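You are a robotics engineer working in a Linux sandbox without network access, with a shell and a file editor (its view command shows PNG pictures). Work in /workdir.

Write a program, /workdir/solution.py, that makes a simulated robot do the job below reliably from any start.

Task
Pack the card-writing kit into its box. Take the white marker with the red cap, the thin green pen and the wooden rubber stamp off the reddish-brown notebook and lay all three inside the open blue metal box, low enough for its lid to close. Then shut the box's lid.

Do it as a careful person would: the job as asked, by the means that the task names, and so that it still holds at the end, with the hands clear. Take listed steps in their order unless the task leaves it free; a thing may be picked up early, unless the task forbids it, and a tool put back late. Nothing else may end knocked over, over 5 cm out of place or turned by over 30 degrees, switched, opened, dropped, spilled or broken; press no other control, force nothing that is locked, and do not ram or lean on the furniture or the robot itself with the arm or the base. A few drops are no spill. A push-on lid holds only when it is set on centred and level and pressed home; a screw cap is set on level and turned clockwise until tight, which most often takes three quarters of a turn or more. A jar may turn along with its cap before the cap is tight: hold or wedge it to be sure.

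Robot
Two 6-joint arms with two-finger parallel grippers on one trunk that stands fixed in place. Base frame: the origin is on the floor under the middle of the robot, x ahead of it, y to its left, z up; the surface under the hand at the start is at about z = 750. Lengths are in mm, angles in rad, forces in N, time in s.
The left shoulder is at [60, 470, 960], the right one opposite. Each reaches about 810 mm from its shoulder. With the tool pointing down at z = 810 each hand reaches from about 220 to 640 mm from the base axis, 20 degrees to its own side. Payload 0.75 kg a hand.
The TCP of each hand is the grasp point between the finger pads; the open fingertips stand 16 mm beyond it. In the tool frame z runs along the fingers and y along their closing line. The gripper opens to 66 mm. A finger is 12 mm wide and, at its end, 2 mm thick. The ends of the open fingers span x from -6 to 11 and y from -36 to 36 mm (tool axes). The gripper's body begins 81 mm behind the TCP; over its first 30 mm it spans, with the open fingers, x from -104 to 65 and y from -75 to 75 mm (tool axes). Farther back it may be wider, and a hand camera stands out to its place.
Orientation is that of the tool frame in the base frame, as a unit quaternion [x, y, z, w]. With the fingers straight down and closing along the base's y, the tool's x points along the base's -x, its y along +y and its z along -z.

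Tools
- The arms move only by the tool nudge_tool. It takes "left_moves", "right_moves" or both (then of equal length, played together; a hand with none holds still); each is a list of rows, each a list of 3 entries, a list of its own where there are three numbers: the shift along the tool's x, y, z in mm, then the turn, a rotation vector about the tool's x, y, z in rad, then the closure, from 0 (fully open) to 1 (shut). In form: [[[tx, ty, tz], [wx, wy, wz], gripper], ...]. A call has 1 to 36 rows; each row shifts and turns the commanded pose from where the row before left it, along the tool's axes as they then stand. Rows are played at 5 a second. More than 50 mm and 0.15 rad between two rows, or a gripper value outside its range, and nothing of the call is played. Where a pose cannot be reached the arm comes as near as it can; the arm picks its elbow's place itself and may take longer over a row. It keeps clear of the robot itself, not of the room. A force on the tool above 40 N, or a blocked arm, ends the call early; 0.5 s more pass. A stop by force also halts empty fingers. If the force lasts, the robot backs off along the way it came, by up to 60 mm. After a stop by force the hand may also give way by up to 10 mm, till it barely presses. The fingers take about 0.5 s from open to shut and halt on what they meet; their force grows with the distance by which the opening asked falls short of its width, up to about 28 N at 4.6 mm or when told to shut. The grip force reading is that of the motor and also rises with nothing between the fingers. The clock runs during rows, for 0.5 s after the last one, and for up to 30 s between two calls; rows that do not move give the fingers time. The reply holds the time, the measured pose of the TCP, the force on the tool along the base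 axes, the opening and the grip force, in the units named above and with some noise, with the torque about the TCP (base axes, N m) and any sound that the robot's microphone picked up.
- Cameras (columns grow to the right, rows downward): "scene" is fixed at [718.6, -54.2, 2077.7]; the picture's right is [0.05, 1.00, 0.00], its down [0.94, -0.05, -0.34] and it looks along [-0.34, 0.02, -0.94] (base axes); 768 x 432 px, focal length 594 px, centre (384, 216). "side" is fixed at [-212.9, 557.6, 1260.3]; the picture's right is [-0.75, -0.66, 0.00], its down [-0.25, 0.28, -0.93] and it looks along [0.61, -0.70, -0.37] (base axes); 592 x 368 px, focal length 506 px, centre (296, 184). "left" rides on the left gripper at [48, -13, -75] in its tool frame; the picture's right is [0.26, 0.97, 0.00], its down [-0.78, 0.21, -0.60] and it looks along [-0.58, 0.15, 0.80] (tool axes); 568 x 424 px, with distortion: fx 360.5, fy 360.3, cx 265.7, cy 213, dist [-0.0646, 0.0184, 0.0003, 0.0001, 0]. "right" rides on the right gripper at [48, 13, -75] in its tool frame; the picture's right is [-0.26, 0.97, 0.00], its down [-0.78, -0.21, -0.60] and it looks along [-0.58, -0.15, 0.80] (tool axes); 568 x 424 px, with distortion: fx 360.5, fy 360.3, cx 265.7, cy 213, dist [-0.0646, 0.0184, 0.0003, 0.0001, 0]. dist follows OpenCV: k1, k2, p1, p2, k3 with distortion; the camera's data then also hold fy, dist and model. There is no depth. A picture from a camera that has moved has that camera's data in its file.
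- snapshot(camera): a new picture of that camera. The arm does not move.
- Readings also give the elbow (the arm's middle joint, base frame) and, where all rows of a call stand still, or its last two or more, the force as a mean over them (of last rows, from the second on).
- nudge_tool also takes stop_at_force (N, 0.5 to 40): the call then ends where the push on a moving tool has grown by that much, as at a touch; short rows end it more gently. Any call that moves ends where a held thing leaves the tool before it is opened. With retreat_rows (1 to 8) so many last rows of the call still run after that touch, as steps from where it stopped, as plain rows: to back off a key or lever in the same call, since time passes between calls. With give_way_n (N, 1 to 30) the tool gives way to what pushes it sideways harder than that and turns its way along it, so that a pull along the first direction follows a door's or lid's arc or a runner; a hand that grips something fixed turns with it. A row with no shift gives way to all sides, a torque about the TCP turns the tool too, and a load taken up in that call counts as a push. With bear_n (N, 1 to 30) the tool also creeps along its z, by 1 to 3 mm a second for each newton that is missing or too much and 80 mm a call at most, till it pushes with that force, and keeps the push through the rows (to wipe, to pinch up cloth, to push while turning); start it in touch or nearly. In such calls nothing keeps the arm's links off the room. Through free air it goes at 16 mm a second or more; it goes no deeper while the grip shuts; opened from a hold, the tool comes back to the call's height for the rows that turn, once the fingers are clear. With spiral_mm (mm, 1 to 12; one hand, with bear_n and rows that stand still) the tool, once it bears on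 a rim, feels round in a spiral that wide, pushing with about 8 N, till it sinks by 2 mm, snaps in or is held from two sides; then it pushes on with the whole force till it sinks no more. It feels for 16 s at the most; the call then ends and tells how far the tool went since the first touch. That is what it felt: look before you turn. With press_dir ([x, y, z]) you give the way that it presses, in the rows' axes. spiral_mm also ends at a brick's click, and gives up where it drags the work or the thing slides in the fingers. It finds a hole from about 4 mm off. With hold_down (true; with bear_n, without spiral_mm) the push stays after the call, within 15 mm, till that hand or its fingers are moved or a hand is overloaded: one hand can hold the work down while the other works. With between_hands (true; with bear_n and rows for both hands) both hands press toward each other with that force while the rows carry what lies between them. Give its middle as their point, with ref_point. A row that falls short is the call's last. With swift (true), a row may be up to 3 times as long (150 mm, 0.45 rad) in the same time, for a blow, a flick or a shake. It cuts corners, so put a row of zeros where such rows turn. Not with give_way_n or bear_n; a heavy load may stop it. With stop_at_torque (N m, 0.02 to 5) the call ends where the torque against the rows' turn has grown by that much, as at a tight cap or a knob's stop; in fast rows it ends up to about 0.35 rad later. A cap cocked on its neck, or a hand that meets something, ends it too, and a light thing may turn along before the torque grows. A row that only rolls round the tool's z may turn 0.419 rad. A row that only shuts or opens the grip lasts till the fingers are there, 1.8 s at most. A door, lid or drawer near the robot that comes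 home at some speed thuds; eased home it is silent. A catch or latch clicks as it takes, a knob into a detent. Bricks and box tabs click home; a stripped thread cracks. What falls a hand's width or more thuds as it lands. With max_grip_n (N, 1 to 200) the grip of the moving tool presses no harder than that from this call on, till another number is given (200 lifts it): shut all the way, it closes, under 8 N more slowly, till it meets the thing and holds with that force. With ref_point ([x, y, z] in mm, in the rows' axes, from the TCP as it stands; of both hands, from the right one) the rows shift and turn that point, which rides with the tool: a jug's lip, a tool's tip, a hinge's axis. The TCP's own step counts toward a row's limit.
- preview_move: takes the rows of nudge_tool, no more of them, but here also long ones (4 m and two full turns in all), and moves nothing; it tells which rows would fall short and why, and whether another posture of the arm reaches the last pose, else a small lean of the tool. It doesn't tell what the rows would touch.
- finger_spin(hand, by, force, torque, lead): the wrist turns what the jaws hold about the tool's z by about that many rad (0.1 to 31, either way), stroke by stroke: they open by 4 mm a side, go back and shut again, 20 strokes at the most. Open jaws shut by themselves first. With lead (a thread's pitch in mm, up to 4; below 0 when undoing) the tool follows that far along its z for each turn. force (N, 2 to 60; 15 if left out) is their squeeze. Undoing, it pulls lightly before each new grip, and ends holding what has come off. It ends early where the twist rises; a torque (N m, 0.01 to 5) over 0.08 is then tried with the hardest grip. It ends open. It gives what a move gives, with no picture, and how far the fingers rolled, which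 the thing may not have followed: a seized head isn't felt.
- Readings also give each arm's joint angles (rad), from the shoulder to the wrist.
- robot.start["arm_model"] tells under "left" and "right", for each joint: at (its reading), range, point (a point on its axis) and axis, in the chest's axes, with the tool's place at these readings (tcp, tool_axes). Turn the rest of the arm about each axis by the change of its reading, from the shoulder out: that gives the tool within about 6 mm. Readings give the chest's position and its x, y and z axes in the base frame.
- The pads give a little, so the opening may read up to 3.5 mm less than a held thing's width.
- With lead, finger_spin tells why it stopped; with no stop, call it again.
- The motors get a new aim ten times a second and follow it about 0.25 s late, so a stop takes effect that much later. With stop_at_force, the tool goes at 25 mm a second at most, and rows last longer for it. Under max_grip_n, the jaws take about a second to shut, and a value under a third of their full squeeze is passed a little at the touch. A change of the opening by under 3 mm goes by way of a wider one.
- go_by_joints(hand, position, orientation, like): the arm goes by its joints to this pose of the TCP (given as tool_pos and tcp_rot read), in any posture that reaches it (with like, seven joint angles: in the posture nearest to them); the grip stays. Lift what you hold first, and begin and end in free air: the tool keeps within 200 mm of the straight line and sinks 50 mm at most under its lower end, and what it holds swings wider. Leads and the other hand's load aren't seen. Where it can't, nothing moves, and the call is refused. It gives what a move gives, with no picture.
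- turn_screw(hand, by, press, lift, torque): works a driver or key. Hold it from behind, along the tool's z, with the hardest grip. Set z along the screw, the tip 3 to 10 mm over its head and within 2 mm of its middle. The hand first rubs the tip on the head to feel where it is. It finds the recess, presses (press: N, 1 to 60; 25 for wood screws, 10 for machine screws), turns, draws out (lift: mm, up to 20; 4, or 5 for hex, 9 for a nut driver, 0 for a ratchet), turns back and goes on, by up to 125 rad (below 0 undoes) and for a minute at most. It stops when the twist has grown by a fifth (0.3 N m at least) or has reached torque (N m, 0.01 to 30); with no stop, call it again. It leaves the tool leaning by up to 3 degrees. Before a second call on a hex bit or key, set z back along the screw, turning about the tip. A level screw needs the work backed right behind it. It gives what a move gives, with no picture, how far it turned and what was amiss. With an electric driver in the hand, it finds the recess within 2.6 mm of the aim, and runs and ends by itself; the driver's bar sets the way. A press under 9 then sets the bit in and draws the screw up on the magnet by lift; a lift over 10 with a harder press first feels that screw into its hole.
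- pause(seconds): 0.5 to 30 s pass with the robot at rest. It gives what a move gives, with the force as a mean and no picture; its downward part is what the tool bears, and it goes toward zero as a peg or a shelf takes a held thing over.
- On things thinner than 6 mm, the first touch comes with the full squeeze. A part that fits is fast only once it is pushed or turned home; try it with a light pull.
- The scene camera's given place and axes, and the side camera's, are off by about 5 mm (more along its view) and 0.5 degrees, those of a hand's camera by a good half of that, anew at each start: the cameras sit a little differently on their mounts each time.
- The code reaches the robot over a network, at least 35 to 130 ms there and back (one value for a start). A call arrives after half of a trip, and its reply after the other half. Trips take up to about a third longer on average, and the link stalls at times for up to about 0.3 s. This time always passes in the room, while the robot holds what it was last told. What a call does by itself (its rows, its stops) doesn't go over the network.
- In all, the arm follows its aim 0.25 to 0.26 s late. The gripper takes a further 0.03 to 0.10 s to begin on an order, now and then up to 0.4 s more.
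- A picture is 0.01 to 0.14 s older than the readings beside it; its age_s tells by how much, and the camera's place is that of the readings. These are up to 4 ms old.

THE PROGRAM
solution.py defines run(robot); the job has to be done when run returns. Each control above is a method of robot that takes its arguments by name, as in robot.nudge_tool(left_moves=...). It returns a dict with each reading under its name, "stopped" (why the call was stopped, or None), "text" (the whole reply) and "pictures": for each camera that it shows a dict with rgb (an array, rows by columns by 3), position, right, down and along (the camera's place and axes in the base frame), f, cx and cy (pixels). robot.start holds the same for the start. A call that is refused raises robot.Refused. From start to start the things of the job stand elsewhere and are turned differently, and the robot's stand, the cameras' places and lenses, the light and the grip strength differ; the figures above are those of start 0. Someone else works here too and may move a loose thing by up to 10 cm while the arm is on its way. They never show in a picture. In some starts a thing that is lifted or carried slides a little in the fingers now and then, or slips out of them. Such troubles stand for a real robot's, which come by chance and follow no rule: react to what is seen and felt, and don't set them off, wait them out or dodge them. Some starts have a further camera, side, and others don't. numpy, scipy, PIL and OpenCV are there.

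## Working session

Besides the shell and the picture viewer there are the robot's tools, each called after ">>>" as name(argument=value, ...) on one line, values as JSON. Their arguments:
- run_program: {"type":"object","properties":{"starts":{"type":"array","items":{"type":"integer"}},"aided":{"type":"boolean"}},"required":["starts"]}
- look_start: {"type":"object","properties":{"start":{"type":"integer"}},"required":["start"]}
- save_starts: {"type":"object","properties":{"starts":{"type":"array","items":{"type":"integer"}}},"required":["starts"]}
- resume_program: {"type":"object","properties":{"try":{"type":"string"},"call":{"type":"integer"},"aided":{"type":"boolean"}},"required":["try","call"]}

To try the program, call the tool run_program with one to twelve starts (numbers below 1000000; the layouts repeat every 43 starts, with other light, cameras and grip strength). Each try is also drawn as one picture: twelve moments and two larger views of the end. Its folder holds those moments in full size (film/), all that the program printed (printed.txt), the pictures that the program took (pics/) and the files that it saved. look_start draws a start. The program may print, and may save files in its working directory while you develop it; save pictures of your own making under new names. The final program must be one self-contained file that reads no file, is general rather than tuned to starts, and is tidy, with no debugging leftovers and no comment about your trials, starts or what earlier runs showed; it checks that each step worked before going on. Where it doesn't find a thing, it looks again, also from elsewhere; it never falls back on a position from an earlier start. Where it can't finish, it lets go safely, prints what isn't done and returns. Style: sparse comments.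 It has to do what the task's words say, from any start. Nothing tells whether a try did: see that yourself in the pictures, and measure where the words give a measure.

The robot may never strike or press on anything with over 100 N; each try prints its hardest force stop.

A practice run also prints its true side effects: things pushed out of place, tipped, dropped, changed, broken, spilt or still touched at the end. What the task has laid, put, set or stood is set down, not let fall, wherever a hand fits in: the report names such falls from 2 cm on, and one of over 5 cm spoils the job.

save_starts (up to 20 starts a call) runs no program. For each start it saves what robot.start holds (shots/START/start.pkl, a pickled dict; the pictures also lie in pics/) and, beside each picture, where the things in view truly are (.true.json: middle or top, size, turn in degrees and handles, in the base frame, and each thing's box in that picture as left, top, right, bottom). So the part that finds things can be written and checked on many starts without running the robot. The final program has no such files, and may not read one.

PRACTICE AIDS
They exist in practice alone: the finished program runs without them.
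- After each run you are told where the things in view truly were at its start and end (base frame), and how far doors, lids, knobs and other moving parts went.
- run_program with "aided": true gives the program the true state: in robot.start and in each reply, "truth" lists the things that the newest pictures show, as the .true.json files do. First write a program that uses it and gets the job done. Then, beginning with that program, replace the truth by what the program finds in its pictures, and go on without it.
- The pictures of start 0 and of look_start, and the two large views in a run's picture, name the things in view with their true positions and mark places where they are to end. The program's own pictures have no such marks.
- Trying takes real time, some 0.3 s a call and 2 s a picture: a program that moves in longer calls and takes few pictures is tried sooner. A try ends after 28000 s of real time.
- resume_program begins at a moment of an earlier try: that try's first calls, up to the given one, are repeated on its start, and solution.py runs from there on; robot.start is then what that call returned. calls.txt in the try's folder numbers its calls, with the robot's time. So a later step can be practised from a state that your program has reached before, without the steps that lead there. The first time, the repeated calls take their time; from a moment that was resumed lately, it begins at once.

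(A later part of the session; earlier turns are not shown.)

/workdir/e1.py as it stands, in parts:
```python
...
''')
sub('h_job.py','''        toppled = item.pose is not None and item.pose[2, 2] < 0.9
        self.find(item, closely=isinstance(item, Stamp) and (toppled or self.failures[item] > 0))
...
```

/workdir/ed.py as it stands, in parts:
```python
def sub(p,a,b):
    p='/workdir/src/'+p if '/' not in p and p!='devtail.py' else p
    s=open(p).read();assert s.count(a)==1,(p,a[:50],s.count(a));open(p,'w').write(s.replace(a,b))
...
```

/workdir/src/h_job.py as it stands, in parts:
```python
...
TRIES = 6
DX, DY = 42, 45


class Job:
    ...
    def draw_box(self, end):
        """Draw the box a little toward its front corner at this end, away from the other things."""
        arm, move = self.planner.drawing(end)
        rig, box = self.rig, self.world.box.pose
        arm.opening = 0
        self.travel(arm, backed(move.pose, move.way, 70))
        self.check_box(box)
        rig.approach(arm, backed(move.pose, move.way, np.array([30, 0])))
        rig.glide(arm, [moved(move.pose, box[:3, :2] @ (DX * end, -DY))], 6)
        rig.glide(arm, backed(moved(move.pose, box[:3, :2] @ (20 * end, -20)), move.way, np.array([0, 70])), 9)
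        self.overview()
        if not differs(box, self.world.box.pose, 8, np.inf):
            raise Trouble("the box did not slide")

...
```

```bash
cd /workdir && cat src/d_vision.py src/e_world.py
```

```text
# ---------------------------------------------------------------- pictures

RANDOM = np.random.default_rng(0)


def colour_maps(rgb):
    """For each colour of the things, how well each pixel has it (0 to 1)."""
    soft = cv2.GaussianBlur(rgb.astype(np.float32), (0, 0), 0.6)
    log = np.log(soft + 8)
    red, blue, value = log[..., 0] - log[..., 1], log[..., 2] - log[..., 1], soft.max(2)
    pale = (abs(red - 0.03) < 0.2) & (abs(blue) < 0.16) & (value > 110)
    if pale.mean() > 0.01:
        grey = pale & (value <= max(245, np.percentile(value[pale], 5)))
        red, blue = red - np.median(red[grey]), blue - np.median(blue[grey])
        value = value / np.percentile(value[pale], 70)
    else:
        value = value / 220
    strength, hue = np.hypot(red, blue), np.degrees(np.arctan2(blue, red))

    def band(low, high, blur, weak, strong):
        return (ramp(hue, low - blur, low + blur) * ramp(hue, high + blur, high - blur)
                * ramp(strength, weak, strong))

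    maps = np.zeros((9,) + value.shape, np.float32)
    maps[BLUE] = band(80, 155, 8, 0.1, 0.25)
    maps[RED] = band(-12, 20, 4, 0.25, 0.4) * ramp(blue + 0.3 * red, 0.09, 0.15)
    maps[BROWN] = band(-30, 8, 4, 0.12, 0.25) * (1 - maps[RED])
    maps[WHITE] = ramp(strength, 0.2, 0.1) * ramp(value, 0.35, 0.48)
    maps[GREEN] = band(-170, -100, 10, 0.1, 0.25)
    maps[WOOD] = band(-80, -36, 5, 0.18, 0.35)
    maps[DARK] = ramp(strength, 0.3, 0.18) * ramp(value, 0.45, 0.33)
    # The stamp's label and highlights count as wood: narrow colourless strips beside it, and holes in it.
    wood, plain = maps[WOOD] > 0.25, maps[WHITE] + maps[DARK] > 0.3
    strips = binary_opening(plain & ~binary_opening(plain, np.ones((9, 9))), np.ones((3, 3)))
    solid = binary_erosion(binary_fill_holes(wood | strips & binary_dilation(wood, iterations=6)))
    maps[WOOD, solid], maps[DARK, solid] = 1, 0
    return maps


def camera_pose(picture):
    u, _, v = np.linalg.svd(np.array([picture["right"], picture["down"], picture["along"]], float).T)
    return pose(u @ v, picture["position"])


def motions(x, pivot):
    """Transforms that shift by x[:, :3] and turn by x[:, 3:] about the pivot."""
    T = shift(*(pivot + x[:, :3]).T)
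    T[:, :3, :3] = Rotation.from_rotvec(x[:, 3:]).as_matrix()
    return T @ shift(*-pivot)


class View:
    """A picture, the place of its camera, and what in it is hidden by the robot or the box."""

    def __init__(self, picture, box, robot_balls=np.zeros((0, 4))):
        self.rgb, self.box = picture["rgb"].astype(np.float32), box
        self.size = np.array(self.rgb.shape[1::-1])
        self.focal = np.array([picture["f"], picture.get("fy", picture["f"])])
        self.middle = np.array([picture["cx"], picture["cy"]]) - 0.5
        self.dist = np.array(picture.get("dist", np.zeros(5)), float)
        self.pose = camera_pose(picture)
        self.maps = colour_maps(self.rgb)
        self.maps[ROBOT] = self.maps[DARK]
        radii = (robot_balls[:, 3] + 6) / self.mm_per_pixel(robot_balls[:, :3])
        for (u, v), radius in zip(self.project(robot_balls[:, :3]), radii):
            cv2.circle(self.maps[ROBOT], (round(u), round(v)), round(radius), 1.0, -1)
        self.maps[ROBOT] *= 1 - self.maps[:WHITE].max(0)
        self.maps[ROBOT_OR_BOX] = np.maximum(self.maps[ROBOT], self.maps[BLUE])

    def mm_per_pixel(self, points):
        return norm(points - self.pose[:3, 3]) / self.focal[0]

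    def project(self, points, moves=np.eye(4)):
        p = carry(inverse(self.pose) @ moves, points)
        xy = np.clip(p[..., :2] / np.maximum(p[..., 2:], 1), -1.5, 1.5)
        if self.dist.any():
            r2 = xy[..., :1] ** 2 + xy[..., 1:] ** 2
            xy = xy * (1 + r2 * (self.dist[0] + self.dist[1] * r2))
        return xy * self.focal + self.middle

    def on_level(self, pixels, z):
        xy = cv2.undistortPoints(((pixels - self.middle) / self.focal)[:, None], np.eye(3), self.dist)
        rays = np.c_[xy[:, 0], np.ones(len(xy))] @ self.pose[:3, :3].T
        eye = self.pose[:3, 3]
        return eye + rays * ((z - eye[2]) / np.minimum(rays[:, 2], -1e-3))[:, None]

    def read(self, pixels, colours, veils):
        """How well these pixels have the colours, and how far they are veiled or off the picture."""
        u, v = np.rint(pixels[..., 0]).astype(int), np.rint(pixels[..., 1]).astype(int)
        within = (u >= 0) & (u < self.size[0]) & (v >= 0) & (v < self.size[1])
        at, flat_maps = (v * self.size[0] + u) * within, self.maps.ravel()
        shade, veil = (flat_maps[at + (k * self.size.prod()).astype(int)] for k in (colours, veils))
        return shade * within, np.where(within, veil, 1)

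    def sees_into_box(self, points):
        eye, to_box = self.pose[:3, 3], inverse(self.box.pose)
        at_rim = eye + (points - eye) * (eye[2] - TABLE_Z - BOX_HEIGHT) / (eye[2] - points[:, 2:])
        past_lid = self.box.parts[1].entry(carry(to_box, [eye])[0], carry(to_box, points)) > 1
        return self.box.spans(at_rim, BOX_HALF) & past_lid

    def outline(self, thing, T):
        """Rows of point, outward normal, colour, veil and inradius along the outline of a thing at T."""
        eye = carry(inverse(T), self.pose[None, :3, 3])[0]
        aloft = thing is self.box or T[2, 3] > TABLE_Z + BOX_HEIGHT
        inside = not aloft and self.box.spans(T[None, :3, 3], BOX_HALF)[0]
        rows = []
        for part in thing.parts:
            points, normals = part.contour(eye, thing.step)
            clear = np.ones(len(points), bool)
            for other in thing.parts:
                if other is not part:
                    limit = np.inf if other.colour == part.colour else 0.95
                    clear &= other.entry(eye, points + normals * thing.step ** 2 / 8) >= limit
            for cover in thing.covers:
                clear &= cover.entry(eye, points - 3 * normals) > 1
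            if inside:
                clear &= self.sees_into_box(carry(T, points))
            kind = np.tile([part.colour, ROBOT if aloft or inside else ROBOT_OR_BOX, part.inradius], (len(points), 1))
            rows.append(np.c_[carry(T, points), normals @ T[:3, :3].T, kind][clear])
        return np.concatenate(rows)

    def evidence(self, outline, moves=np.eye(4), blur=1, strict=False):
        """How many outline points have their colour inside but not outside, and how many are in sight.
        If strict, being part of a larger patch counts against them, except on the white table."""
        points, normals, (colours, veils, inradius) = outline[:, :3], outline[:, 3:6], outline[:, 6:].T
        reach = np.maximum(np.resize([2, 7, 4, 11], len(points)) * blur, 1.3 * self.mm_per_pixel(points))
        inside, outside = points - normals * np.minimum(reach, inradius)[:, None], points + normals * reach[:, None]
        inner, veil_in = self.read(self.project(inside, moves), colours, veils)
        outer, veil_out = self.read(self.project(outside, moves), colours, veils)
        seen = 1 - np.where(colours >= DARK, veil_out, veil_in * (1 - outer))
        spill = strict * np.where(colours == WHITE, -0.45, 1) * inner * outer
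        return ((inner - outer - spill) * seen).sum(-1), seen.sum(-1)

    def merit(self, outline, moves=np.eye(4), blur=1):
        hits, seen = self.evidence(outline, moves, blur)
        return hits - 0.25 * seen

    def match(self, thing, T, strict=False):
        """The share of the outline in sight that matches, and the share that is in sight."""
        outline = self.outline(thing, T)
        hits, seen = self.evidence(outline, strict=strict)
        return hits / max(seen, 5), seen / max(len(outline), 1)

    def climb(self, outline, pivot, spread, count=400, blur=1):
        """The motion about the pivot, drawn from the covariance spread, that suits the outline best."""
        best, doubt = np.zeros(6), np.linalg.pinv(spread)
        for scale in (1, 0.5, 0.25, 0.12):
            trials = best + RANDOM.multivariate_normal(np.zeros(6), spread * scale ** 2, count)
            trials[0] = best
            merit = self.merit(outline, motions(trials, pivot), max(1, blur * scale))
            best = trials[np.argmax(merit - 0.3 * ((trials @ doubt) * trials).sum(1))]
        return motions(best[None], pivot)[0]

    def settle(self, thing, T):
        """The best resting pose near T. A large thing is also slid along its sides, past inner edges."""
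        size = max(1.0, thing.parts[0].size[1] / 50)
        T = self.climb(self.outline(thing, T), T[:3, 3], flat(5 * size, rad(7)), 120, size) @ T
        if size > 1:
            x, y = np.kron(np.eye(2), np.arange(-60, 61, 3))
            slid = T @ shift(x, y)
            T = slid[np.argmax(self.merit(self.outline(thing, T), slid @ inverse(T)) - abs(x + y) / 10)]
        return self.climb(self.outline(thing, T), T[:3, 3], flat(2, rad(2)), 120) @ T

    def guesses(self, thing, key, floor_at, allowed):
        """Likely resting poses, from the patches that have the colour of the part key."""
        count, labels = cv2.connectedComponents((self.maps[key.colour] > 0.5).astype(np.uint8))
        v, u = np.nonzero(labels)
        if not len(u):
            return []
        pixels, labels = np.c_[u, v].astype(float), labels[v, u]
        spots = self.on_level(pixels, TABLE_Z + 20)
        area, blur = key.size[1:].prod(), max(1.0, key.size[1] / 50)
        shares = np.bincount(labels, self.mm_per_pixel(spots) ** 2 * allowed(spots), count) / area
        found = []
        for label in np.argsort(abs(np.log(shares + 1e-9)))[:4]:
            if not 0.07 < shares[label] < 6:
                continue
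            seeds = RANDOM.choice(pixels[labels == label], int(70 * blur))
            floor = floor_at(self.on_level(seeds, TABLE_Z + 20).mean(0))
            for rest in thing.rests:
                centre = carry(rest, [key.centre])[0]
                spots = self.on_level(seeds, floor + centre[2])
                middle = spots.mean(0)
                moves = shift(*((spots - middle + RANDOM.normal(0, key.size[1] / 8, spots.shape))[:, :2]).T)
                row = []
                for yaw in rad(np.arange(0, 360, 12)):
                    T = shift(*middle) @ turn("z", yaw) @ shift(*-centre) @ rest
                    merit = self.merit(self.outline(thing, T), moves, blur)
                    row.append((merit.max(), moves[merit.argmax()] @ T))
                found += [row[k - 1] for k in range(len(row)) if row[k - 2][0] < row[k - 1][0] >= row[k][0]]
        return [T for _, T in sorted(found, key=lambda pair: -pair[0])[:6]]

    def edges(self, outline, reach):
        """Look along the normals for the true edge: usable points, their pixels and directions."""
        points, normals = outline[:, :3], outline[:, 3:6]
        pixels = self.project(points)
        if not len(points):
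            return points, pixels, pixels
        along = self.project(points + np.cross(normals, self.pose[:3, 3] - points) / 1000) - pixels
        across = along[:, ::-1] * [1, -1] / np.maximum(norm(along), 1e-9)[:, None]
        across *= np.sign((across * (self.project(points + 0.1 * normals) - pixels)).sum(1))[:, None]
        steps = np.arange(-reach - 5, reach + 6)
        samples = (pixels[:, None] + across[:, None] * steps[:, None]).astype(np.float32)
        shade, veil = self.read(samples, outline[:, 6:7], outline[:, 7:8])
        at = np.arange(5, len(steps) - 5)
        score = sum(shade[:, at - k] - np.maximum(shade, veil)[:, at + k] for k in (2, 3, 4, 5)) / 4
        score += 0.1 * (shade[:, at - 1] - shade[:, at + 1]) - 0.1 * abs(steps[at]) / reach
        best = at[score.argmax(1)]
        rgb = cv2.remap(self.rgb, samples[..., 0], samples[..., 1], cv2.INTER_LINEAR)
        rgb = rgb[np.arange(len(rgb))[:, None], best[:, None] + np.arange(-4, 5)]
        inner, outer = rgb[:, :2].mean(1, keepdims=True), rgb[:, -2:].mean(1, keepdims=True)
        share = ((rgb[:, 2:-2] - outer) * (inner - outer)).sum(2) / (((inner - outer) ** 2).sum(2) + 1e-6)
        offset = steps[best] - 2.5 + np.clip(share, -0.2, 1.2).sum(1)
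        good = (score.max(1) > 0.65) & (outline[:, 6] != DARK)
        return points[good], (pixels + across * offset[:, None])[good], across[good]

    def fit(self, things, spreads, carrier=None):
        """Fit the things' poses to their edges. A camera that rides on a hand is fitted too: carrier
        gives that hand's pose, expected pose and spread; its new pose and spread are returned."""
        hand, expected, spread = carrier or (self.pose, self.pose, np.zeros((6, 6)))
        mount = inverse(hand) @ self.pose
        poses = [hand] + [thing.pose for thing in things]
        priors = [expected] + poses[1:]
        stiffness = block_diag(*[np.linalg.inv(s + 1e-12 * np.eye(6)) for s in [spread] + spreads])
        for reach in (14, 9, 5, 4):
            found = [self.edges(self.outline(thing, thing.pose), reach) for thing in things]
            found = [(carry(inverse(thing.pose), f[0]),) + f[1:] for thing, f in zip(things, found)]
            for _ in range(3):
                matrix = stiffness.copy()
                pull = stiffness @ np.concatenate([gap(a, b) for a, b in zip(priors, poses)])
                for k, (local, pixels, across) in enumerate(found, 1):
                    points = carry(poses[k], local)
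                    here = self.project(points)
                    miss = ((here - pixels) * across).sum(1)
                    slope = np.stack([((self.project(points + d) - here) * across).sum(1) * 100
                                      for d in 0.01 * np.eye(3)], 1)
                    J = np.zeros((len(points), len(pull)))
                    for j, sign in ((0, -1), (k, 1)):
                        J[:, 6 * j:6 * j + 6] = sign * np.c_[slope, np.cross(points - poses[j][:3, 3], slope)]
                    weight = 0.2 / ((reach / 4) ** 2 + miss ** 2)
                    matrix += J.T @ (J * weight[:, None])
                    pull += J.T @ (weight * miss)
                poses = [nudged(T, x) for T, x in zip(poses, -np.linalg.solve(matrix, pull).reshape(-1, 6))]
                self.pose = poses[0] @ mount
            for thing, T in zip(things, poses[1:]):
                thing.pose = T
        return poses[0], np.linalg.inv(matrix)[:6, :6]

# ---------------------------------------------------------------- what lies where

class World:
    def __init__(self):
        self.lid_angle = LID_OPEN
        self.box = Thing("box", box_parts(self.lid_angle), 8, [np.eye(4)])
        corners = rounded(BOOK_HALF, 1, 0) + rounded(BOOK_HALF, 1, BOOK_HEIGHT)
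        self.notebook = Thing("notebook", [Solid(BROWN, corners)], 8, [np.eye(4)])
        self.items = make_items()
        self.held, self.last_seen = set(), {}
        self.keep_out = []

    def known(self):
        return [t for t in [self.box, self.notebook] + self.items if t.pose is not None and t not in self.held]

    def floor_at(self, point):
        if self.box.spans([point], BOX_HALF)[0]:
            return TABLE_Z + BOX_FLOOR
        return TABLE_Z + BOOK_HEIGHT * self.notebook.spans([point], BOOK_HALF)[0]

    def on_floor(self, item):
        balls = placed(item.pose, item.balls)
        return abs((balls[:, 2] - balls[:, 3]).min() - self.floor_at(item.pose[:3, 3])) < 9

    def in_box(self, item, T):
        balls = placed(T, item.balls)
        return self.box.spans(balls[:, :3], BOX_HALF).all() and balls[:, 2:].sum(1).max() < TABLE_Z + BOX_HEIGHT

    def packed(self, thing):
        return thing in self.items and thing in self.known() and self.in_box(thing, thing.pose)

    def blocks(self, lid=True):
        """What the arms keep clear of, but for the floor and the loose items."""
        (a, b), h, T = BOX_HALF, BOX_HEIGHT, self.box.pose
        blocks = [block(np.eye(4), (-300, -620, 0), (168, 620, 835))] + self.keep_out
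        if T is not None:
            blocks += [block(T, (-a, -b, 0), (a, 4 - b, h)), block(T, (-a, b - 4, 0), (a, b + 4, h)),
                       block(T, (-a, -b, 0), (5 - a, b, h)), block(T, (a - 5, -b, 0), (a, b, h))]
            blocks += [block(T @ lid_frame(self.lid_angle), (-a, -176, -1), (a, 0, 27))] * lid
        return blocks

    def fence(self):
        """Other things stand around the work, so the room beyond and beside the notebook is left alone."""
        corners = carry(self.notebook.pose, self.notebook.parts[0].corners)
        low, high = corners.min(0), corners.max(0)
        self.keep_out = [block(np.eye(4), (high[0] + 60, low[1], 0), (1500, 1000, 1100)),
                         block(np.eye(4), (190, high[1] + 150, 0), (1500, 1000, 900))]

    def cramped_end(self):
        """The end of the box (1 or -1 along its x) at which the lid stands among the other things, or 0."""
        corners = self.box.parts[1].corners
        gaps = block_gap(placed(self.box.pose, np.c_[corners, 0 * corners[:, 0]])[:, None], self.keep_out)
        return np.sign(corners[gaps.argmin(), 0]) if gaps.min() < -25 else 0

    def search_area(self, thing, radius):
        def allowed(points):
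            near = norm(points[:, :2] - self.last_seen.get(thing, (400, 0, 0))[:2]) < radius
            return near & (points[:, 0] > 170) & (block_gap(np.c_[points, 0 * near][:, None], self.keep_out) > -20)
        return allowed

    def locate(self, view, thing, radius):
        """Confirm the thing where it was, or find it anew. False if this view doesn't show it."""
        hidden, packed, share, options = False, self.packed(thing), 0, []
        if thing.pose is not None:
            hidden = view.match(thing, thing.pose)[1] < 0.25
            if not hidden:
                options.append(view.settle(thing, thing.pose))
                share = view.match(thing, options[0])[0]
        # A toppled stamp may show its label in place of its base, and then matches only in part.
        best, found = 0, options[0] if share > (0.4 if thing.toppled else 0.72) else None
        if found is None:
            floor_at = self.floor_at if thing in self.items else lambda point: TABLE_Z
            for key in thing.keys:
                guesses = view.guesses(thing, key, floor_at, self.search_area(thing, radius))
                options += [view.settle(thing, T) for T in guesses]
            for T in options:
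                share, in_sight = view.match(thing, T, strict=thing in self.items)
                stayed = thing.pose is not None and not differs(thing.pose, T, 12, rad(15))
                merit = (share - 0.4 + 0.1 * stayed) * np.sqrt(in_sight)
                needed = 0.33 if hidden or (packed and not self.in_box(thing, T)) else 0.12
                if merit > max(best, needed) and in_sight > (0.2 if stayed else 0.45):
                    best, found = merit, T
        if found is not None:
            thing.pose, self.last_seen[thing] = found, found[:3, 3]
        elif thing in self.items and not hidden and not packed:
            thing.pose = None
        return found is not None

    @property
    def lid_open(self):
        return self.lid_angle > rad(30)

    def set_lid(self, angle):
        self.lid_angle, self.box.parts = angle, box_parts(angle)

    def gauge_lid(self, view):
        was, merits = self.lid_angle, {}
        for angle in rad([105, 90, 75, 60, 45, 25, 0]):
            self.set_lid(angle)
            merits[angle] = view.match(self.box, view.settle(self.box, self.box.pose))[0] + 0.05 * (angle == was)
        angle = max(merits, key=merits.get)
        self.set_lid(angle if merits[angle] > 0.7 else was)

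    def survey(self, view, radius):
        """Update everything from a picture of the fixed camera."""
        riders = {item: inverse(self.box.pose) @ item.pose for item in self.items if self.packed(item)}
        for thing in (self.box, self.notebook):
            if self.locate(view, thing, 450):
                view.fit([thing], [flat(5, rad(3))])
        for item, place in riders.items():
            item.pose = self.box.pose @ place
        if self.notebook.pose is not None:
            self.fence()
            self.last_seen = dict.fromkeys(self.items, self.notebook.pose[:3, 3]) | self.last_seen
        for item in self.items:
            if item not in self.held:
                if item.pose is not None and not self.on_floor(item):
                    item.pose = None
                self.locate(view, item, radius)

    def align(self, view, expected, spread, wanted):
        """The true pose and spread of the hand whose camera took this view, or None if too little
        of the known things is in it. The wanted things are looked for anew."""
        start, back = view.pose, None
        outlines = [view.outline(thing, thing.pose) for thing in self.known()]
        if outlines:
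            outline = np.concatenate(outlines)
            back = inverse(view.climb(outline, expected[:3, 3], spread + loose(3, rad(0.4)), 800, 2))
            view.pose = back @ start
            hits, seen = view.evidence(outline)
            if hits < 12 or hits < 0.4 * seen:
                view.pose, back = start, None
        for thing in wanted:
            self.locate(view, thing, 250)
        if back is None:
            return None
        things = [thing for thing in self.known() if view.match(thing, thing.pose)[0] > 0.5]
        spreads = [flat(3, rad(3)) if thing in self.items else flat(1.5, rad(0.7)) for thing in things]
        return view.fit(things, spreads, (back @ expected, expected, spread))
```

```bash
cd /workdir && cat src/f_rig.py src/g_plan.py
```

```text
# ---------------------------------------------------------------- driving the arms

JOINT_DOUBT = rad([1.3, 1.1, 0.8, 2.8, 1.6, 1.6])


def aim_range(q):
    """The lowest and highest aim at which the joints stay at q, by their friction and the shoulder's load."""
    load = 0.76 * np.sin(q[1] + ELBOW_OFFSET) + 0.45 * np.sin(q[1] + q[2])
    friction = rad([0.17, 0.5 + 0.65 * load, 0.5, 0.2, 0.28, 0.28])
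    middle = q + rad([0, 0.9 - 1.6 * load, 0, 0, 0, 0])
    return middle - friction, middle + friction


class Arm:
    """The joints truly stand off their readings by bias[:6], and bias[6:] nudges the pose that follows
    into the fixed camera's frame; the hand's camera measures both. aim is the commanded posture."""

    def __init__(self, hand, start):
        self.hand, self.opening = hand, FULL_OPEN
        self.load, self.grip = None, None
        self.read(start)
        self.aim = self.q
        # The joints' errors turn the hand more than they shift it.
        doubt, J = np.diag(JOINT_DOUBT ** 2), jacobian(hand, self.q)[:3]
        doubt -= doubt @ J.T @ np.linalg.solve(J @ doubt @ J.T + 36 * np.eye(3), J @ doubt)
        self.bias, self.doubt = np.zeros(12), block_diag(doubt, flat(10, rad(0.5)) + loose(3, rad(0.3)))
        self.mount = inverse(self.reading) @ camera_pose(start["pictures"][hand])
        self.seat_camera(start["pictures"][hand])

    def seat_camera(self, picture):
        """The open fingers in the picture show how the camera truly sits on the hand."""
        fingers, spread = open_fingers(), loose(3, rad(0.3))
        view = View(picture, fingers)
        view.pose = self.mount
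        fingers.pose = view.climb(view.outline(fingers, np.eye(4)), np.zeros(3), spread)
        view.fit([fingers], [spread])
        share, in_sight = view.match(fingers, fingers.pose)
        if share > 0.8 and in_sight > 0.3:
            self.mount = inverse(fingers.pose) @ self.mount

    def read(self, reply):
        self.reading = pose(Rotation.from_quat(reply[self.hand + "_tcp_rot"]).as_matrix(),
                            reply[self.hand + "_tool_pos"])
        self.q = joints_for(self.hand, self.reading)
        self.width = reply[self.hand + "_grip_width"]

    @property
    def pose(self):
        return self.pose_at(self.q)

    @property
    def load_pose(self):
        return self.pose @ inverse(self.grip.pose)

    def pose_at(self, q):
        return nudged(tool_pose(self.hand, q + self.bias[:6]), self.bias[6:])

    def joints(self, T):
        return joints_for(self.hand, nudged(T, -self.bias[6:])) - self.bias[:6]

    def balls(self, q, opening):
        links = link_balls(self.hand, q + self.bias[:6]) + np.r_[self.bias[6:9], 0]
        return np.concatenate([placed(self.pose_at(q), hand_balls(self.hand, opening)), links], -2)

    def learn(self, measure):
        """A Kalman step; measure turns the expected pose and its spread into better ones, or None."""
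        self.doubt[6:, 6:] += loose(1.2, rad(0.2))
        H = np.c_[jacobian(self.hand, self.q + self.bias[:6]), np.eye(6)]
        spread = H @ self.doubt @ H.T
        fitted = measure(self.pose, spread)
        if fitted:
            gain = self.doubt @ H.T @ np.linalg.inv(spread)
            self.bias = self.bias + gain @ gap(self.pose, fitted[0])
            self.doubt = self.doubt - gain @ (spread - fitted[1]) @ gain.T
        return bool(fitted)


class Rig:
    def __init__(self, robot):
        self.robot, self.clicked = robot, False
        self.arms = {hand: Arm(hand, robot.start) for hand in HANDS}

    def other(self, arm):
        return self.arms[OTHER[arm.hand]]

    def play(self, arm, aims):
        poses = tool_pose(arm.hand, np.vstack([arm.aim, aims]))
        steps = inverse(poses[:-1]) @ poses[1:]
        turns = Rotation.from_matrix(steps[:, :3, :3]).as_rotvec()
        closure = float(np.clip(1 - arm.opening / FULL_OPEN, 0, 1))
        rows = [[step[:3, 3].round(3).tolist(), w.round(6).tolist(), closure] for step, w in zip(steps, turns)]
        for first in range(0, len(rows), 36):
            try:
                reply = self.robot.nudge_tool(**{arm.hand + "_moves": rows[first:first + 36]})
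            except self.robot.Refused as refusal:
                arm.aim = arm.q
                raise Trouble(f"a move was refused: {refusal}") from None
            for each in self.arms.values():
                each.read(reply)
            self.clicked |= any("heard" in row and "click" in row for row in reply["text"].splitlines())
            if reply["stopped"]:
                arm.aim = arm.q
                raise Trouble(f"the {arm.hand} arm stopped: {reply['stopped']}")
        arm.aim = aims[-1]
        if arm.load and arm.width < 3:
            raise Trouble(f"the {arm.load.name} slipped out")

    def follow(self, arm, path, speed, most=np.inf):
        """Lead the joints along a fine path, speed mm a row at the most. Ending more than most mm
        off means that the hand has met something."""
        aims = [arm.aim]
        for before, q in zip(np.vstack([arm.q, path]), path):
            aims.append(np.clip(aims[-1] + 9 * (q - before), *aim_range(q)))
        aims = np.array(aims)
        poses = tool_pose(arm.hand, aims)
        turns = Rotation.from_matrix((inverse(poses[:-1]) @ poses[1:])[:, :3, :3]).magnitude()
        way = np.r_[0, np.maximum(norm(np.diff(poses[:, :3, 3], axis=0)), 300 * turns).cumsum()]
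        rows = int(np.ceil(way[-1] / speed)) + 2
        pace = np.minimum(np.minimum(np.arange(1, rows + 1), np.arange(rows, 0, -1)), 3).cumsum()
        marks = way[-1] * np.r_[pace, pace[-1]] / pace[-1]
        self.play(arm, np.stack([np.interp(marks, way, joint) for joint in aims.T], 1))
        if differs(arm.reading, tool_pose(arm.hand, path[-1]), most, np.inf):
            raise Trouble(f"the {arm.hand} hand has met something")
        arm.aim = np.clip(arm.aim - path[-1] + arm.q, *aim_range(arm.q))

    def glide(self, arm, goals, speed=14, most=np.inf):
        """Take the tool along straight lines through the goals."""
        corners = [arm.pose] + list(goals)
        path = arm.joints(np.concatenate([line(a, b)[1:] for a, b in zip(corners, corners[1:])]))
        if leeway(path).min() < -0.08 or abs(np.diff(np.vstack([arm.q, path]), axis=0)).max() > 0.5:
            raise Trouble(f"the {arm.hand} arm doesn't reach there")
        self.follow(arm, path, speed, most)

    def approach(self, arm, goals):
        """Go from goal to goal, each stage making up for the last one's error, and never push."""
        for goal in goals:
            self.glide(arm, [goal], 9, 9)

    def raise_aim(self, arm, mm):
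        """Returns how far the hand followed."""
        before, aim = arm.reading[2, 3], joints_for(arm.hand, moved(tool_pose(arm.hand, arm.aim), mm * UP))
        self.play(arm, np.array([aim, aim]))
        return arm.reading[2, 3] - before

    def feel_down(self, arm, most):
        """Step down until the hand stalls, then up until it just comes free.
        Returns the height at which it stalled, or None if nothing was met."""
        lag = 0.0
        for _ in range(int(np.ceil(most / 3)) + 2):
            lost = 3 + self.raise_aim(arm, -3)
            lag = lag + lost if lost > 0.9 else 0.0
            if lag > 3.6 and lost > 2:
                height, risen = arm.pose[2, 3], self.raise_aim(arm, lag + 3)
                for _ in range(8):
                    if risen > 0.8:
                        break
                    risen += self.raise_aim(arm, 2)
                return height
        return None

    def set_opening(self, arm, opening):
        arm.opening = min(opening, FULL_OPEN)
        self.play(arm, np.array([arm.aim] * 3))

    def view(self, camera, box):
        picture = self.robot.snapshot(camera=camera)["pictures"][camera]
        if camera in HANDS:
            arm = self.arms[camera]
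            view = View(picture, box)
            view.pose = arm.pose @ arm.mount
            return view
        return View(picture, box, np.concatenate([arm.balls(arm.q, arm.width) for arm in self.arms.values()]))

# ---------------------------------------------------------------- planning

AMPLE, HOPELESS = 26.0, -25.0
PASS_COST = 7.0
FINGERTIP = DOWN @ shift(x=-PAD_MIDDLE, z=-TIP)
Move = namedtuple("Move", "score pose way index")
Pass = namedtuple("Pass", "score giver_pose take")


def backed(T, way, distance):
    return moved(T, np.multiply.outer(distance, way))


def opening_for(grip):
    return min(grip.width + 28, FULL_OPEN)


def on_lid(box, angle, x, back):
    """Fingertip frames on the lid's outer face, back mm from its front edge; they keep the box's axes."""
    return box @ lid_frame(angle) @ shift(x, back - LID_REACH, LID_THICK) @ turn("x", angle)


class Planner:
    """Scores are the room that a move leaves, in mm and up to AMPLE, less what speaks against it.
    After a failure, whim lets other choices come first."""

    def __init__(self, rig, world):
        self.rig, self.world = rig, world
        self.whim = 0.0

    def varied(self, costs):
        return costs + RANDOM.uniform(0, self.whim, np.shape(costs))

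    def room(self, arm, q, opening, item=None, grip=None, low=False, others=None, lid=True):
        """item is being handled, and held if grip is given; low lets the fingers down to the floor."""
        balls = arm.balls(q, opening)
        floor = (balls[..., FINGER_BALLS:, 2] - balls[..., FINGER_BALLS:, 3]).min(-1) - TABLE_Z - 35
        balls[..., :FINGER_BALLS, 3] -= 7
        if grip is not None:
            load = placed(arm.pose_at(q) @ inverse(grip), item.balls - [0, 0, 0, 10])
            balls = np.concatenate([balls, load], -2)
        room = np.minimum(floor, block_gap(balls, self.world.blocks(lid)))
        if not low:
            room = np.minimum(room, (balls[..., 2] - balls[..., 3]).min(-1) - TABLE_Z - BOOK_HEIGHT)
        for thing in self.world.items:
            if thing is not item and thing in self.world.known():
                near = balls[..., :FINGER_BALLS + 18, :] if low else balls
                room = np.minimum(room, ball_gap(near, placed(thing.pose, thing.balls)) + 4)
        return room if others is None else np.minimum(room, ball_gap(balls, others))

    def comfort(self, arm, poses, *state, **options):
        q = arm.joints(poses)
        margin = leeway(q)
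        score = np.full(margin.shape, -200.0)
        fit = margin > 0.02
        if fit.any():
            score[fit] = (np.minimum(self.room(arm, q[fit], *state, **options), AMPLE)
                          - 50 * np.maximum(0.16 - margin[fit], 0))
        return score

    def ranked(self, arm, poses, costs, depths, *state, **options):
        """The best of these tool poses, each with the best way to come at it."""
        there, costs = self.comfort(arm, poses, *state, low=True, **options), self.varied(costs)
        top = np.argsort(costs - there)[:25]
        axial = -poses[top, :3, 2]
        ways = np.stack([axial * 0 + UP, (axial + UP) / norm(axial + UP)[:, None], axial], 1)
        along = moved(poses[top, None, None], ways[:, :, None] * np.array(depths)[:, None])
        on_way = self.comfort(arm, along, *state, low=True, **options).min(2) + 3
        score = np.minimum(on_way, there[top, None])
        best = (score + 0.1 * on_way - [0, 0.5, 1]).argmax(1)
        moves = [Move(score[n, w] - costs[k], poses[k], ways[n, w], k) for n, (k, w) in enumerate(zip(top, best))]
        return sorted(moves, key=lambda move: -move.score)

    def picks(self, arm, item):
        poses = item.pose @ np.array([grip.pose for grip in item.picks])
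        tips = carry(poses, [(PAD_MIDDLE, y, TIP) for y in (-20, 20)])[..., 2].min(1)
        sound = (poses[:, 2, 2] < -0.7) & (tips > self.world.floor_at(item.pose[:3, 3]) - 3)
        costs, openings = np.array([(grip.cost, opening_for(grip)) for grip in item.picks]).T
        moves = []
        for opening in np.unique(openings):
            moves += self.ranked(arm, poses, costs + 500 * ~(sound & (openings == opening)), (25, 50, 80), opening, item)
        return sorted(moves, key=lambda move: -move.score)

    def crowding(self, item, balls):
        """The cost of laying the item, as these balls, on or near the others."""
        costs = 0
        for other in self.world.items:
            if other is not item and other in self.world.known():
                apart = ball_gap(balls, placed(other.pose, other.balls))
                costs = costs + np.clip(8 - apart, 0, 12) + 6 * (apart < 0)
        return costs

    def spots_in_box(self, item):
        """Poses in which the item may lie in the box, and their costs. Pens leave the middle free."""
        rod = isinstance(item, Rod)
        if rod:
            x, y, yaw = grid((-32, 0, 32), range(-54, 55, 9), (0, 180, -18, 18, 162, 198))
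        else:
            x, y, yaw = grid(range(-66, 67, 22), range(-33, 34, 11), range(0, 360, 30))
        level = self.world.box.pose @ shift(x, y, BOX_FLOOR) @ turn("z", rad(yaw))
        balls = placed(level @ item.lying[0][0], item.balls)
        inside = abs(carry(inverse(self.world.box.pose), balls[..., :3])[..., :2])
        to_wall = (BOX_HALF - 6 - inside - balls[..., 3:]).min((1, 2))
        costs = (0.6 * np.maximum(16 - to_wall, 0) + rod * 0.18 * np.maximum(45 - inside[..., 1].min(1), 0)
                 + self.crowding(item, balls))
        keep = to_wall > 6
        return (np.concatenate([level[keep] @ rest for rest, _ in item.lying]),
                np.concatenate([costs[keep] + cost for _, cost in item.lying]))

    def spots_on_notebook(self, item):
        x, y, yaw = grid((-40, 0, 40), (-40, 0, 40), range(0, 360, 30))
        level = self.world.notebook.pose @ shift(x, y, BOOK_HEIGHT) @ turn("z", rad(yaw))
        poses = np.concatenate([level @ rest for rest in [item.rests[0]] + [rest for rest, _ in item.lying]])
        balls = placed(poses, item.balls)
        inside = abs(carry(inverse(self.world.notebook.pose), balls[..., :3])[..., :2])
        return poses, np.maximum(inside - BOOK_HALF + 10, 0).max((1, 2)) + self.crowding(item, balls)

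    def placing(self, arm, item, grip, spots):
        poses, costs = spots[0] @ grip.pose, spots[1]
        upright = poses[:, 2, 2] < -0.78
        if not upright.any():
            return Move(-200, None, None, None)
        return self.ranked(arm, poses[upright], costs[upright], (25, 55, 90, 140), grip.width + 10, item, grip.pose)[0]

    def hands_apart(self, giver, grip, takes):
        """The room between the two hands while the taker comes in and the giver goes away."""
        taker = self.rig.other(giver)
        steps = shift(z=-np.array([0, 15, 35]))[:, None]
        holding = placed(grip.pose, hand_balls(giver.hand, grip.width))
        leaving = placed(grip.pose @ steps, hand_balls(giver.hand, grip.width + 16))
        poses = np.array([take.pose for take in takes])
        coming = placed(poses @ steps, np.array([hand_balls(taker.hand, opening_for(take)) for take in takes]))
        taken = placed(poses, np.array([hand_balls(taker.hand, take.width) for take in takes]))
        return np.minimum(ball_gap(coming, holding), ball_gap(taken, leaving)).min(0)

    def passing(self, giver, item, grip, onward):
        """Where the hands best meet; onward scores how well each take can then be set down."""
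        taker = self.rig.other(giver)
        apart = self.hands_apart(giver, grip, item.takes)
        worth = {k: min(AMPLE, 1.6 * apart[k] + 6, onward(take) + 4) - self.varied(take.cost)
                 for k, take in enumerate(item.takes) if apart[k] > 2}
        x, y, z, yaw, roll = grid((300, 345, 390), (-50, 0, 50), (880, 930, 980, 1030),
                                  (0, -25, 25, 180, 155, 205), (-55, -42, -30, 30, 42, 55))
        middle = item.balls[:, :3].mean(0)
        places = shift(x, y, z) @ turn("z", rad(yaw)) @ turn("x", rad(roll)) @ shift(*-middle)
        giving = self.comfort(giver, places @ grip.pose @ shift(z=-np.array([0, 70]))[:, None], grip.width + 16, item)
        giving = np.minimum(giving.min(0), self.comfort(giver, places @ grip.pose, grip.width, item, grip.pose))
        costs = self.varied((z - 880) / 40 + abs(x - 360) / 40)
        top = np.argsort(costs - giving)[:150]
        best = Pass(-200, None, None)
        for k in sorted(worth, key=worth.get, reverse=True)[:8]:
            take = item.takes[k]
            poses = places[top] @ take.pose @ shift(z=-np.array([0, 70]))[:, None]
            taking = self.comfort(taker, poses, opening_for(take), item).min(0)
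            looks_down = -(poses[0] @ taker.mount)[:, 2, 2]
            clutter = 8 * (1 - looks_down) + 30 * np.maximum(0.6 - looks_down, 0)
            score = np.minimum(giving[top], taking) - costs[top] - clutter + worth[k] - AMPLE + 4
            if score.max() > best.score:
                best = Pass(score.max(), places[top[score.argmax()]] @ grip.pose, take)
        return best

    def onward(self, arm, item, spots):
        known = {}

        def score(take):
            grip = take._replace(pose=item.regarded(take.pose))
            key = (grip.pose.round(2) + 0.0).tobytes()
            if key not in known:
                known[key] = self.placing(arm, item, grip, spots).score
            return known[key]
        return score

    def delivering(self, arm, item, grip, spots, onward):
        """The score of the best way from this grip into the box, and its pass if it has one."""
        direct = self.placing(arm, item, grip, spots).score
        if direct < AMPLE - PASS_COST - 4:
            meeting = self.passing(arm, item, grip, onward)
            if meeting.score - PASS_COST > direct:
                return meeting.score - PASS_COST, meeting
        return direct, None

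    def fetching(self, item):
        """The arm and pick that start the best way into the box."""
        spots, best = self.spots_in_box(item), (-np.inf,)
        for arm in self.rig.arms.values():
            onward = self.onward(self.rig.other(arm), item, spots)
            for pick in self.picks(arm, item)[:14]:
                if pick.score < -5 - self.whim or 1.5 * pick.score + AMPLE < best[0]:
                    break
                rest = self.delivering(arm, item, item.picks[pick.index], spots, onward)[0]
                if rest > HOPELESS and 1.5 * pick.score + rest > best[0]:
                    best = 1.5 * pick.score + rest, arm, pick
        if len(best) == 1:
            raise Trouble(f"no hand gets the {item.name} into the box")
        return best[1:]

    def fingering(self, spots, costs, **options):
        """The arm and the move that bring shut fingertips down on one of the spots."""
        yaw, tilt = grid(range(0, 360, 30), (0, 20))
        poses = spots[:, None] @ turn("z", rad(yaw)) @ turn("y", rad(tilt)) @ FINGERTIP
        poses, costs = np.concatenate(poses), np.add.outer(costs, tilt / 5).ravel()
        moves = {arm: self.ranked(arm, poses, costs, (25, 60), 0, **options)[0] for arm in self.rig.arms.values()}
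        arm = max(moves, key=lambda each: moves[each].score + 5 * each.joints(moves[each].pose)[2])
        if moves[arm].score < 0:
            raise Trouble("no hand reaches the box")
        return arm, moves[arm]

    def drawing(self, end):
        """Where to hook the fingers into the front corner at this end of the box."""
        spot = self.world.box.pose @ shift(*(BOX_HALF - 30) * (end, -1), BOX_HEIGHT - 14)
        return self.fingering(spot[None], [0])

    def pressing(self):
        """Where to press on the front of the closed lid."""
        x, back = grid((-85, -60, 60, 85), (20, 40, 60))
        return self.fingering(on_lid(self.world.box.pose, 0, x, back), abs(x) / 30 + back / 8, lid=False)

    def lowering(self):
        """The arm and the tool poses by which shut fingers come down behind the lid and tip it over."""
        start = self.world.lid_angle
        angles = np.linspace(start + rad(18), max(start - rad(55), 0), 8)[:, None]
        x, lean, heading, roll = grid((-100, -70, 70, 100), (20, 40, 60, 80), range(0, 360, 30), range(0, 360, 45))
        stance = turn("z", rad(heading)) @ turn("y", rad(lean)) @ turn("z", rad(roll)) @ FINGERTIP
        poses = on_lid(self.world.box.pose, angles, x, 32) @ stance
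        lid = [block(np.eye(4), (-123, -LID_REACH, -1), (123, 0, LID_THICK)),
               block(np.eye(4), (-55, -100, 0), (55, -74, 46))]
        in_lid = inverse(self.world.box.pose @ lid_frame(np.minimum(angles, start))) @ poses
        best = (-np.inf,)
        for arm in self.rig.arms.values():
            balls = placed(in_lid, hand_balls(arm.hand, 0))
            play = np.minimum(block_gap(balls[0], lid) + 8, block_gap(balls[..., FINGER_BALLS - 8:, :], lid).min(0) + 14)
            there = self.comfort(arm, np.concatenate([poses, backed(poses[[0, -1]], UP, 55)]), 0, lid=False).min(0)
            score = np.minimum(there, play) - self.varied(lean / 10 + abs(x) / 40)
            score[abs(np.diff(arm.joints(poses), axis=0)).max((0, 2)) > 0.5] = -200
            if score.max() > best[0]:
                best = score.max(), arm, poses[:, score.argmax()]
        if best[0] < 0:
            raise Trouble("no hand reaches the lid")
        return best[1:]

    def lookouts(self, spot):
        """Arms and poses from which a hand's camera sees the spot from various sides."""
        for yaw in rad([0, 70, -70, 140, -140]):
            back, z = grid((80, 130, 190), (1000, 1050))
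            poses = shift(spot[0], spot[1], z) @ turn("z", yaw) @ shift(-back) @ DOWN
            scores = {arm: self.comfort(arm, poses, FULL_OPEN) for arm in self.rig.arms.values()}
            arm = max(scores, key=lambda each: scores[each].max())
            if scores[arm].max() > 15:
                yield arm, poses[scores[arm].argmax()]

    def vantage(self, arm, T, balls, most):
        """The tool pose T, slid to its camera's side to bring the balls into the picture if there is room."""
        beyond = placed(inverse(T), balls)[:, [0, 3]].sum(1).max() - 20
        poses = T @ shift(x=np.linspace(np.clip(beyond, 0, most), 0, 4))
        room = self.comfort(arm, poses, FULL_OPEN, others=self.surroundings(arm)[1])
        return poses[(np.minimum(room, 16) - np.arange(4)).argmax()]

    def surroundings(self, arm):
        """How the arm's hand stands, and the other arm as balls."""
        other = self.rig.other(arm)
        others = other.balls(other.q, other.width)
        if other.load:
            others = np.vstack([others, placed(other.load_pose, other.load.balls)])
        return (max(arm.width, arm.opening), arm.load, arm.grip and arm.grip.pose), others

    def way_out(self, arm):
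        """The end of a short straight retreat, or None if the hand stands in the clear."""
        state, others = self.surroundings(arm)
        if self.room(arm, arm.q, *state, others=others) > 30:
            return None
        axial = -arm.pose[:3, 2]
        ways = np.array([axial, (axial + UP) / norm(axial + UP), UP])
        poses = moved(arm.pose, ways[:, None] * np.array([15, 35, 70])[:, None])
        return poses[self.comfort(arm, poses, *state, low=True, others=others).sum(1).argmax(), -1]

    def route(self, arm, goal):
        """A fine joint path to the goal that keeps clear of everything."""
        state, others = self.surroundings(arm)
        start, end = arm.q, arm.joints(goal)
        if leeway(end) < -0.03:
            raise Trouble(f"the {arm.hand} arm doesn't reach there")
        ends = self.room(arm, np.array([start, end]), *state, others=others)

        def through(vias, count):
            t = np.linspace(0, 1, count)[:, None]
            a, b = vias[..., :1, :], vias[..., 1:, :]
            return (1 - t) ** 3 * start + 3 * t * (1 - t) * ((1 - t) * a + t * b) + t ** 3 * end

        def judge(vias):
            q = through(vias, 36)
            tips = tool_pose(arm.hand, q)[..., :3, 3]
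            way = np.concatenate([0 * tips[:, :1, 0], norm(np.diff(tips, axis=1)).cumsum(1)], 1)
            wanted = np.minimum(np.minimum(ends[0] + 0.3 * way, ends[1] + 0.3 * (way[:, -1:] - way)), 35)
            lack = np.maximum(wanted - self.room(arm, q, *state, others=others), 0)
            beyond = np.maximum(-leeway(q) - 0.03, 0).max(1)
            off_table = np.maximum(280 - tips[..., 0], 0).mean(1) * bool(arm.load)
            length = way[:, -1] + 60 * norm(np.diff(q, axis=1)).sum(1)
            return length + 25 * lack.max(1) + 100 * lack.mean(1) + 5000 * beyond + 5 * off_table, lack.max(1)

        best = straight = start + np.outer([1 / 3, 2 / 3], end - start)
        if judge(best[None])[1][0] > 4:
            trials = np.array([straight + [0, -back, -up, 0, up + back, 0]
                               for back in (0, 0.2, 0.5) for up in (0, 0.2, 0.45)])
            for scale in (0.3, 0.25, 0.2, 0.15, 0.1, 0.07, 0.05, 0.03):
                cost, lack = judge(trials)
                best, short = trials[cost.argmin()], lack[cost.argmin()]
                trials = np.concatenate([best[None], best + RANDOM.normal(0, scale, (40, 2, 6))])
            if short > 22:
                raise Trouble(f"the {arm.hand} arm finds no free way")
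        return through(best, 100)[1:]
```

```bash
cd /workdir && ls runs | tail -12 && ls runs/017* && cat runs/017*/printed.txt && cat lg.sh && cat ed.py && cat mock.py | head -60
```

```text
016_start119
016_start120
016_start121
016_start122
016_start129
016_start155
016_start178
017_start178
018_start118
019_start118
020_start118
021_start120
calls.txt
film
film.png
log.txt
o197_scene.jpg
o199_scene.jpg
o205_scene.jpg
o207_scene.jpg
o213_scene.jpg
o214_scene.jpg
o216_scene.jpg
o222_scene.jpg
o223_scene.jpg
pics
printed.txt
shots.pkl
solution.py
Trying again: the lid has not come down.
[]
sim 478 s, real 448 s, cpu 16 s, 223 calls
#!/bin/bash
# lg.sh run lo hi [pattern to drop]
awk -v lo=$2 -v hi=$3 '{c=substr($2,2)+0; if(c>=lo&&c<=hi)print}' runs/$1/log.txt | grep -vE "${4:-^XXX}" | sed 's/  */ /g' | cut -c1-${W:-210}
def sub(p,a,b):
    p='/workdir/src/'+p if '/' not in p and p!='devtail.py' else p
    s=open(p).read();assert s.count(a)==1,(p,a[:50],s.count(a));open(p,'w').write(s.replace(a,b))
def between(p,a,b,new):
    p='/workdir/src/'+p if '/' not in p and p!='devtail.py' else p
    s=open(p).read();i=s.index(a);j=s.index(b,i) if b else len(s);open(p,'w').write(s[:i]+new+s[j:])
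# logic smoke test: ideal arms, no vision
from lib import *
import sys
class Mock:
    class Refused(Exception): pass
    def __init__(s,start):
        s.start=start;s.T={h:pose(Rotation.from_quat(start[h+'_tcp_rot']).as_matrix(),start[h+'_tool_pos']) for h in HANDS};s.w={h:66. for h in HANDS};s.n=0;s.rows=0
    def nudge_tool(s,**k):
        (key,rows),=k.items();h=key.split('_')[0];s.n+=1;s.rows+=len(rows);assert 1<=len(rows)<=36
        for t,w,c in rows:
            assert norm(np.array(t))<=50 and norm(np.array(w))<=.15,(t,w)
            s.T[h]=s.T[h]@pose(cv2.Rodrigues(np.array(w,float))[0],t);s.w[h]=66*(1-c)
        r={'stopped':None,'text':''}
        for g in HANDS:
            r[g+'_tcp_rot']=Rotation.from_matrix(s.T[g][:3,:3]).as_quat();r[g+'_tool_pos']=s.T[g][:3,3].copy();r[g+'_grip_width']=max(s.w[g],s.width.get(g,0))
        return r
    width={}
aim_range=lambda q:(q,q)
def hold(f):
    def g(job,arm,item,grip,way): job.rig.robot.width[arm.hand]=grip.width-2;return f(job,arm,item,grip,way)
    return g
Job.hold=hold(Job.hold);Job.look=lambda *a,**k:(type("V",(),{"match":lambda *a:(1,1)})(),True);World.survey=World.gauge_lid=Rig.view=lambda *a,**k:None
def ml(job,giver,taker): giver.load.pose=giver.load_pose
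Job.measure_load=ml
Rig.feel_down=lambda rig,arm,most:rig.raise_aim(arm,-most/2-1)
init=Job.__init__
for i in map(int,sys.argv[1:]):
    s,T=dev.load(i)
    def ji(job,robot):
        init(job,robot);w=job.world
        for t in [w.box,w.notebook]+w.items:t.pose=truepose(t.name,T)
        w.fence()
    Job.__init__=ji;m=Mock(s);t0=time.time();run(m);print(i,m.n,'calls',m.rows,'rows %.0f s'%(time.time()-t0),flush=True)
```

```bash
cd /workdir && cp -r src src_v5 && python3 - <<'E'
from ed import *
sub('h_job.py',"DX, DY = 42, 45\n","")
sub('h_job.py',"(DX * end, -DY)","(42 * end, -45)")
E
python3 build.py && timeout 500 python3 mock.py 0 6 2>&1 | tail -8; python3 build.py devtail.py
```

```text
1566 lines
Trying again: the box did not slide.
Trying again: the box did not slide.
Trying again: the box did not slide.
Trying again: the box did not slide.
Trying again: the box did not slide.
Trying again: the box did not slide.
Not done: the lid is not shut.
6 120 calls 1267 rows 40 s
1662 lines
```

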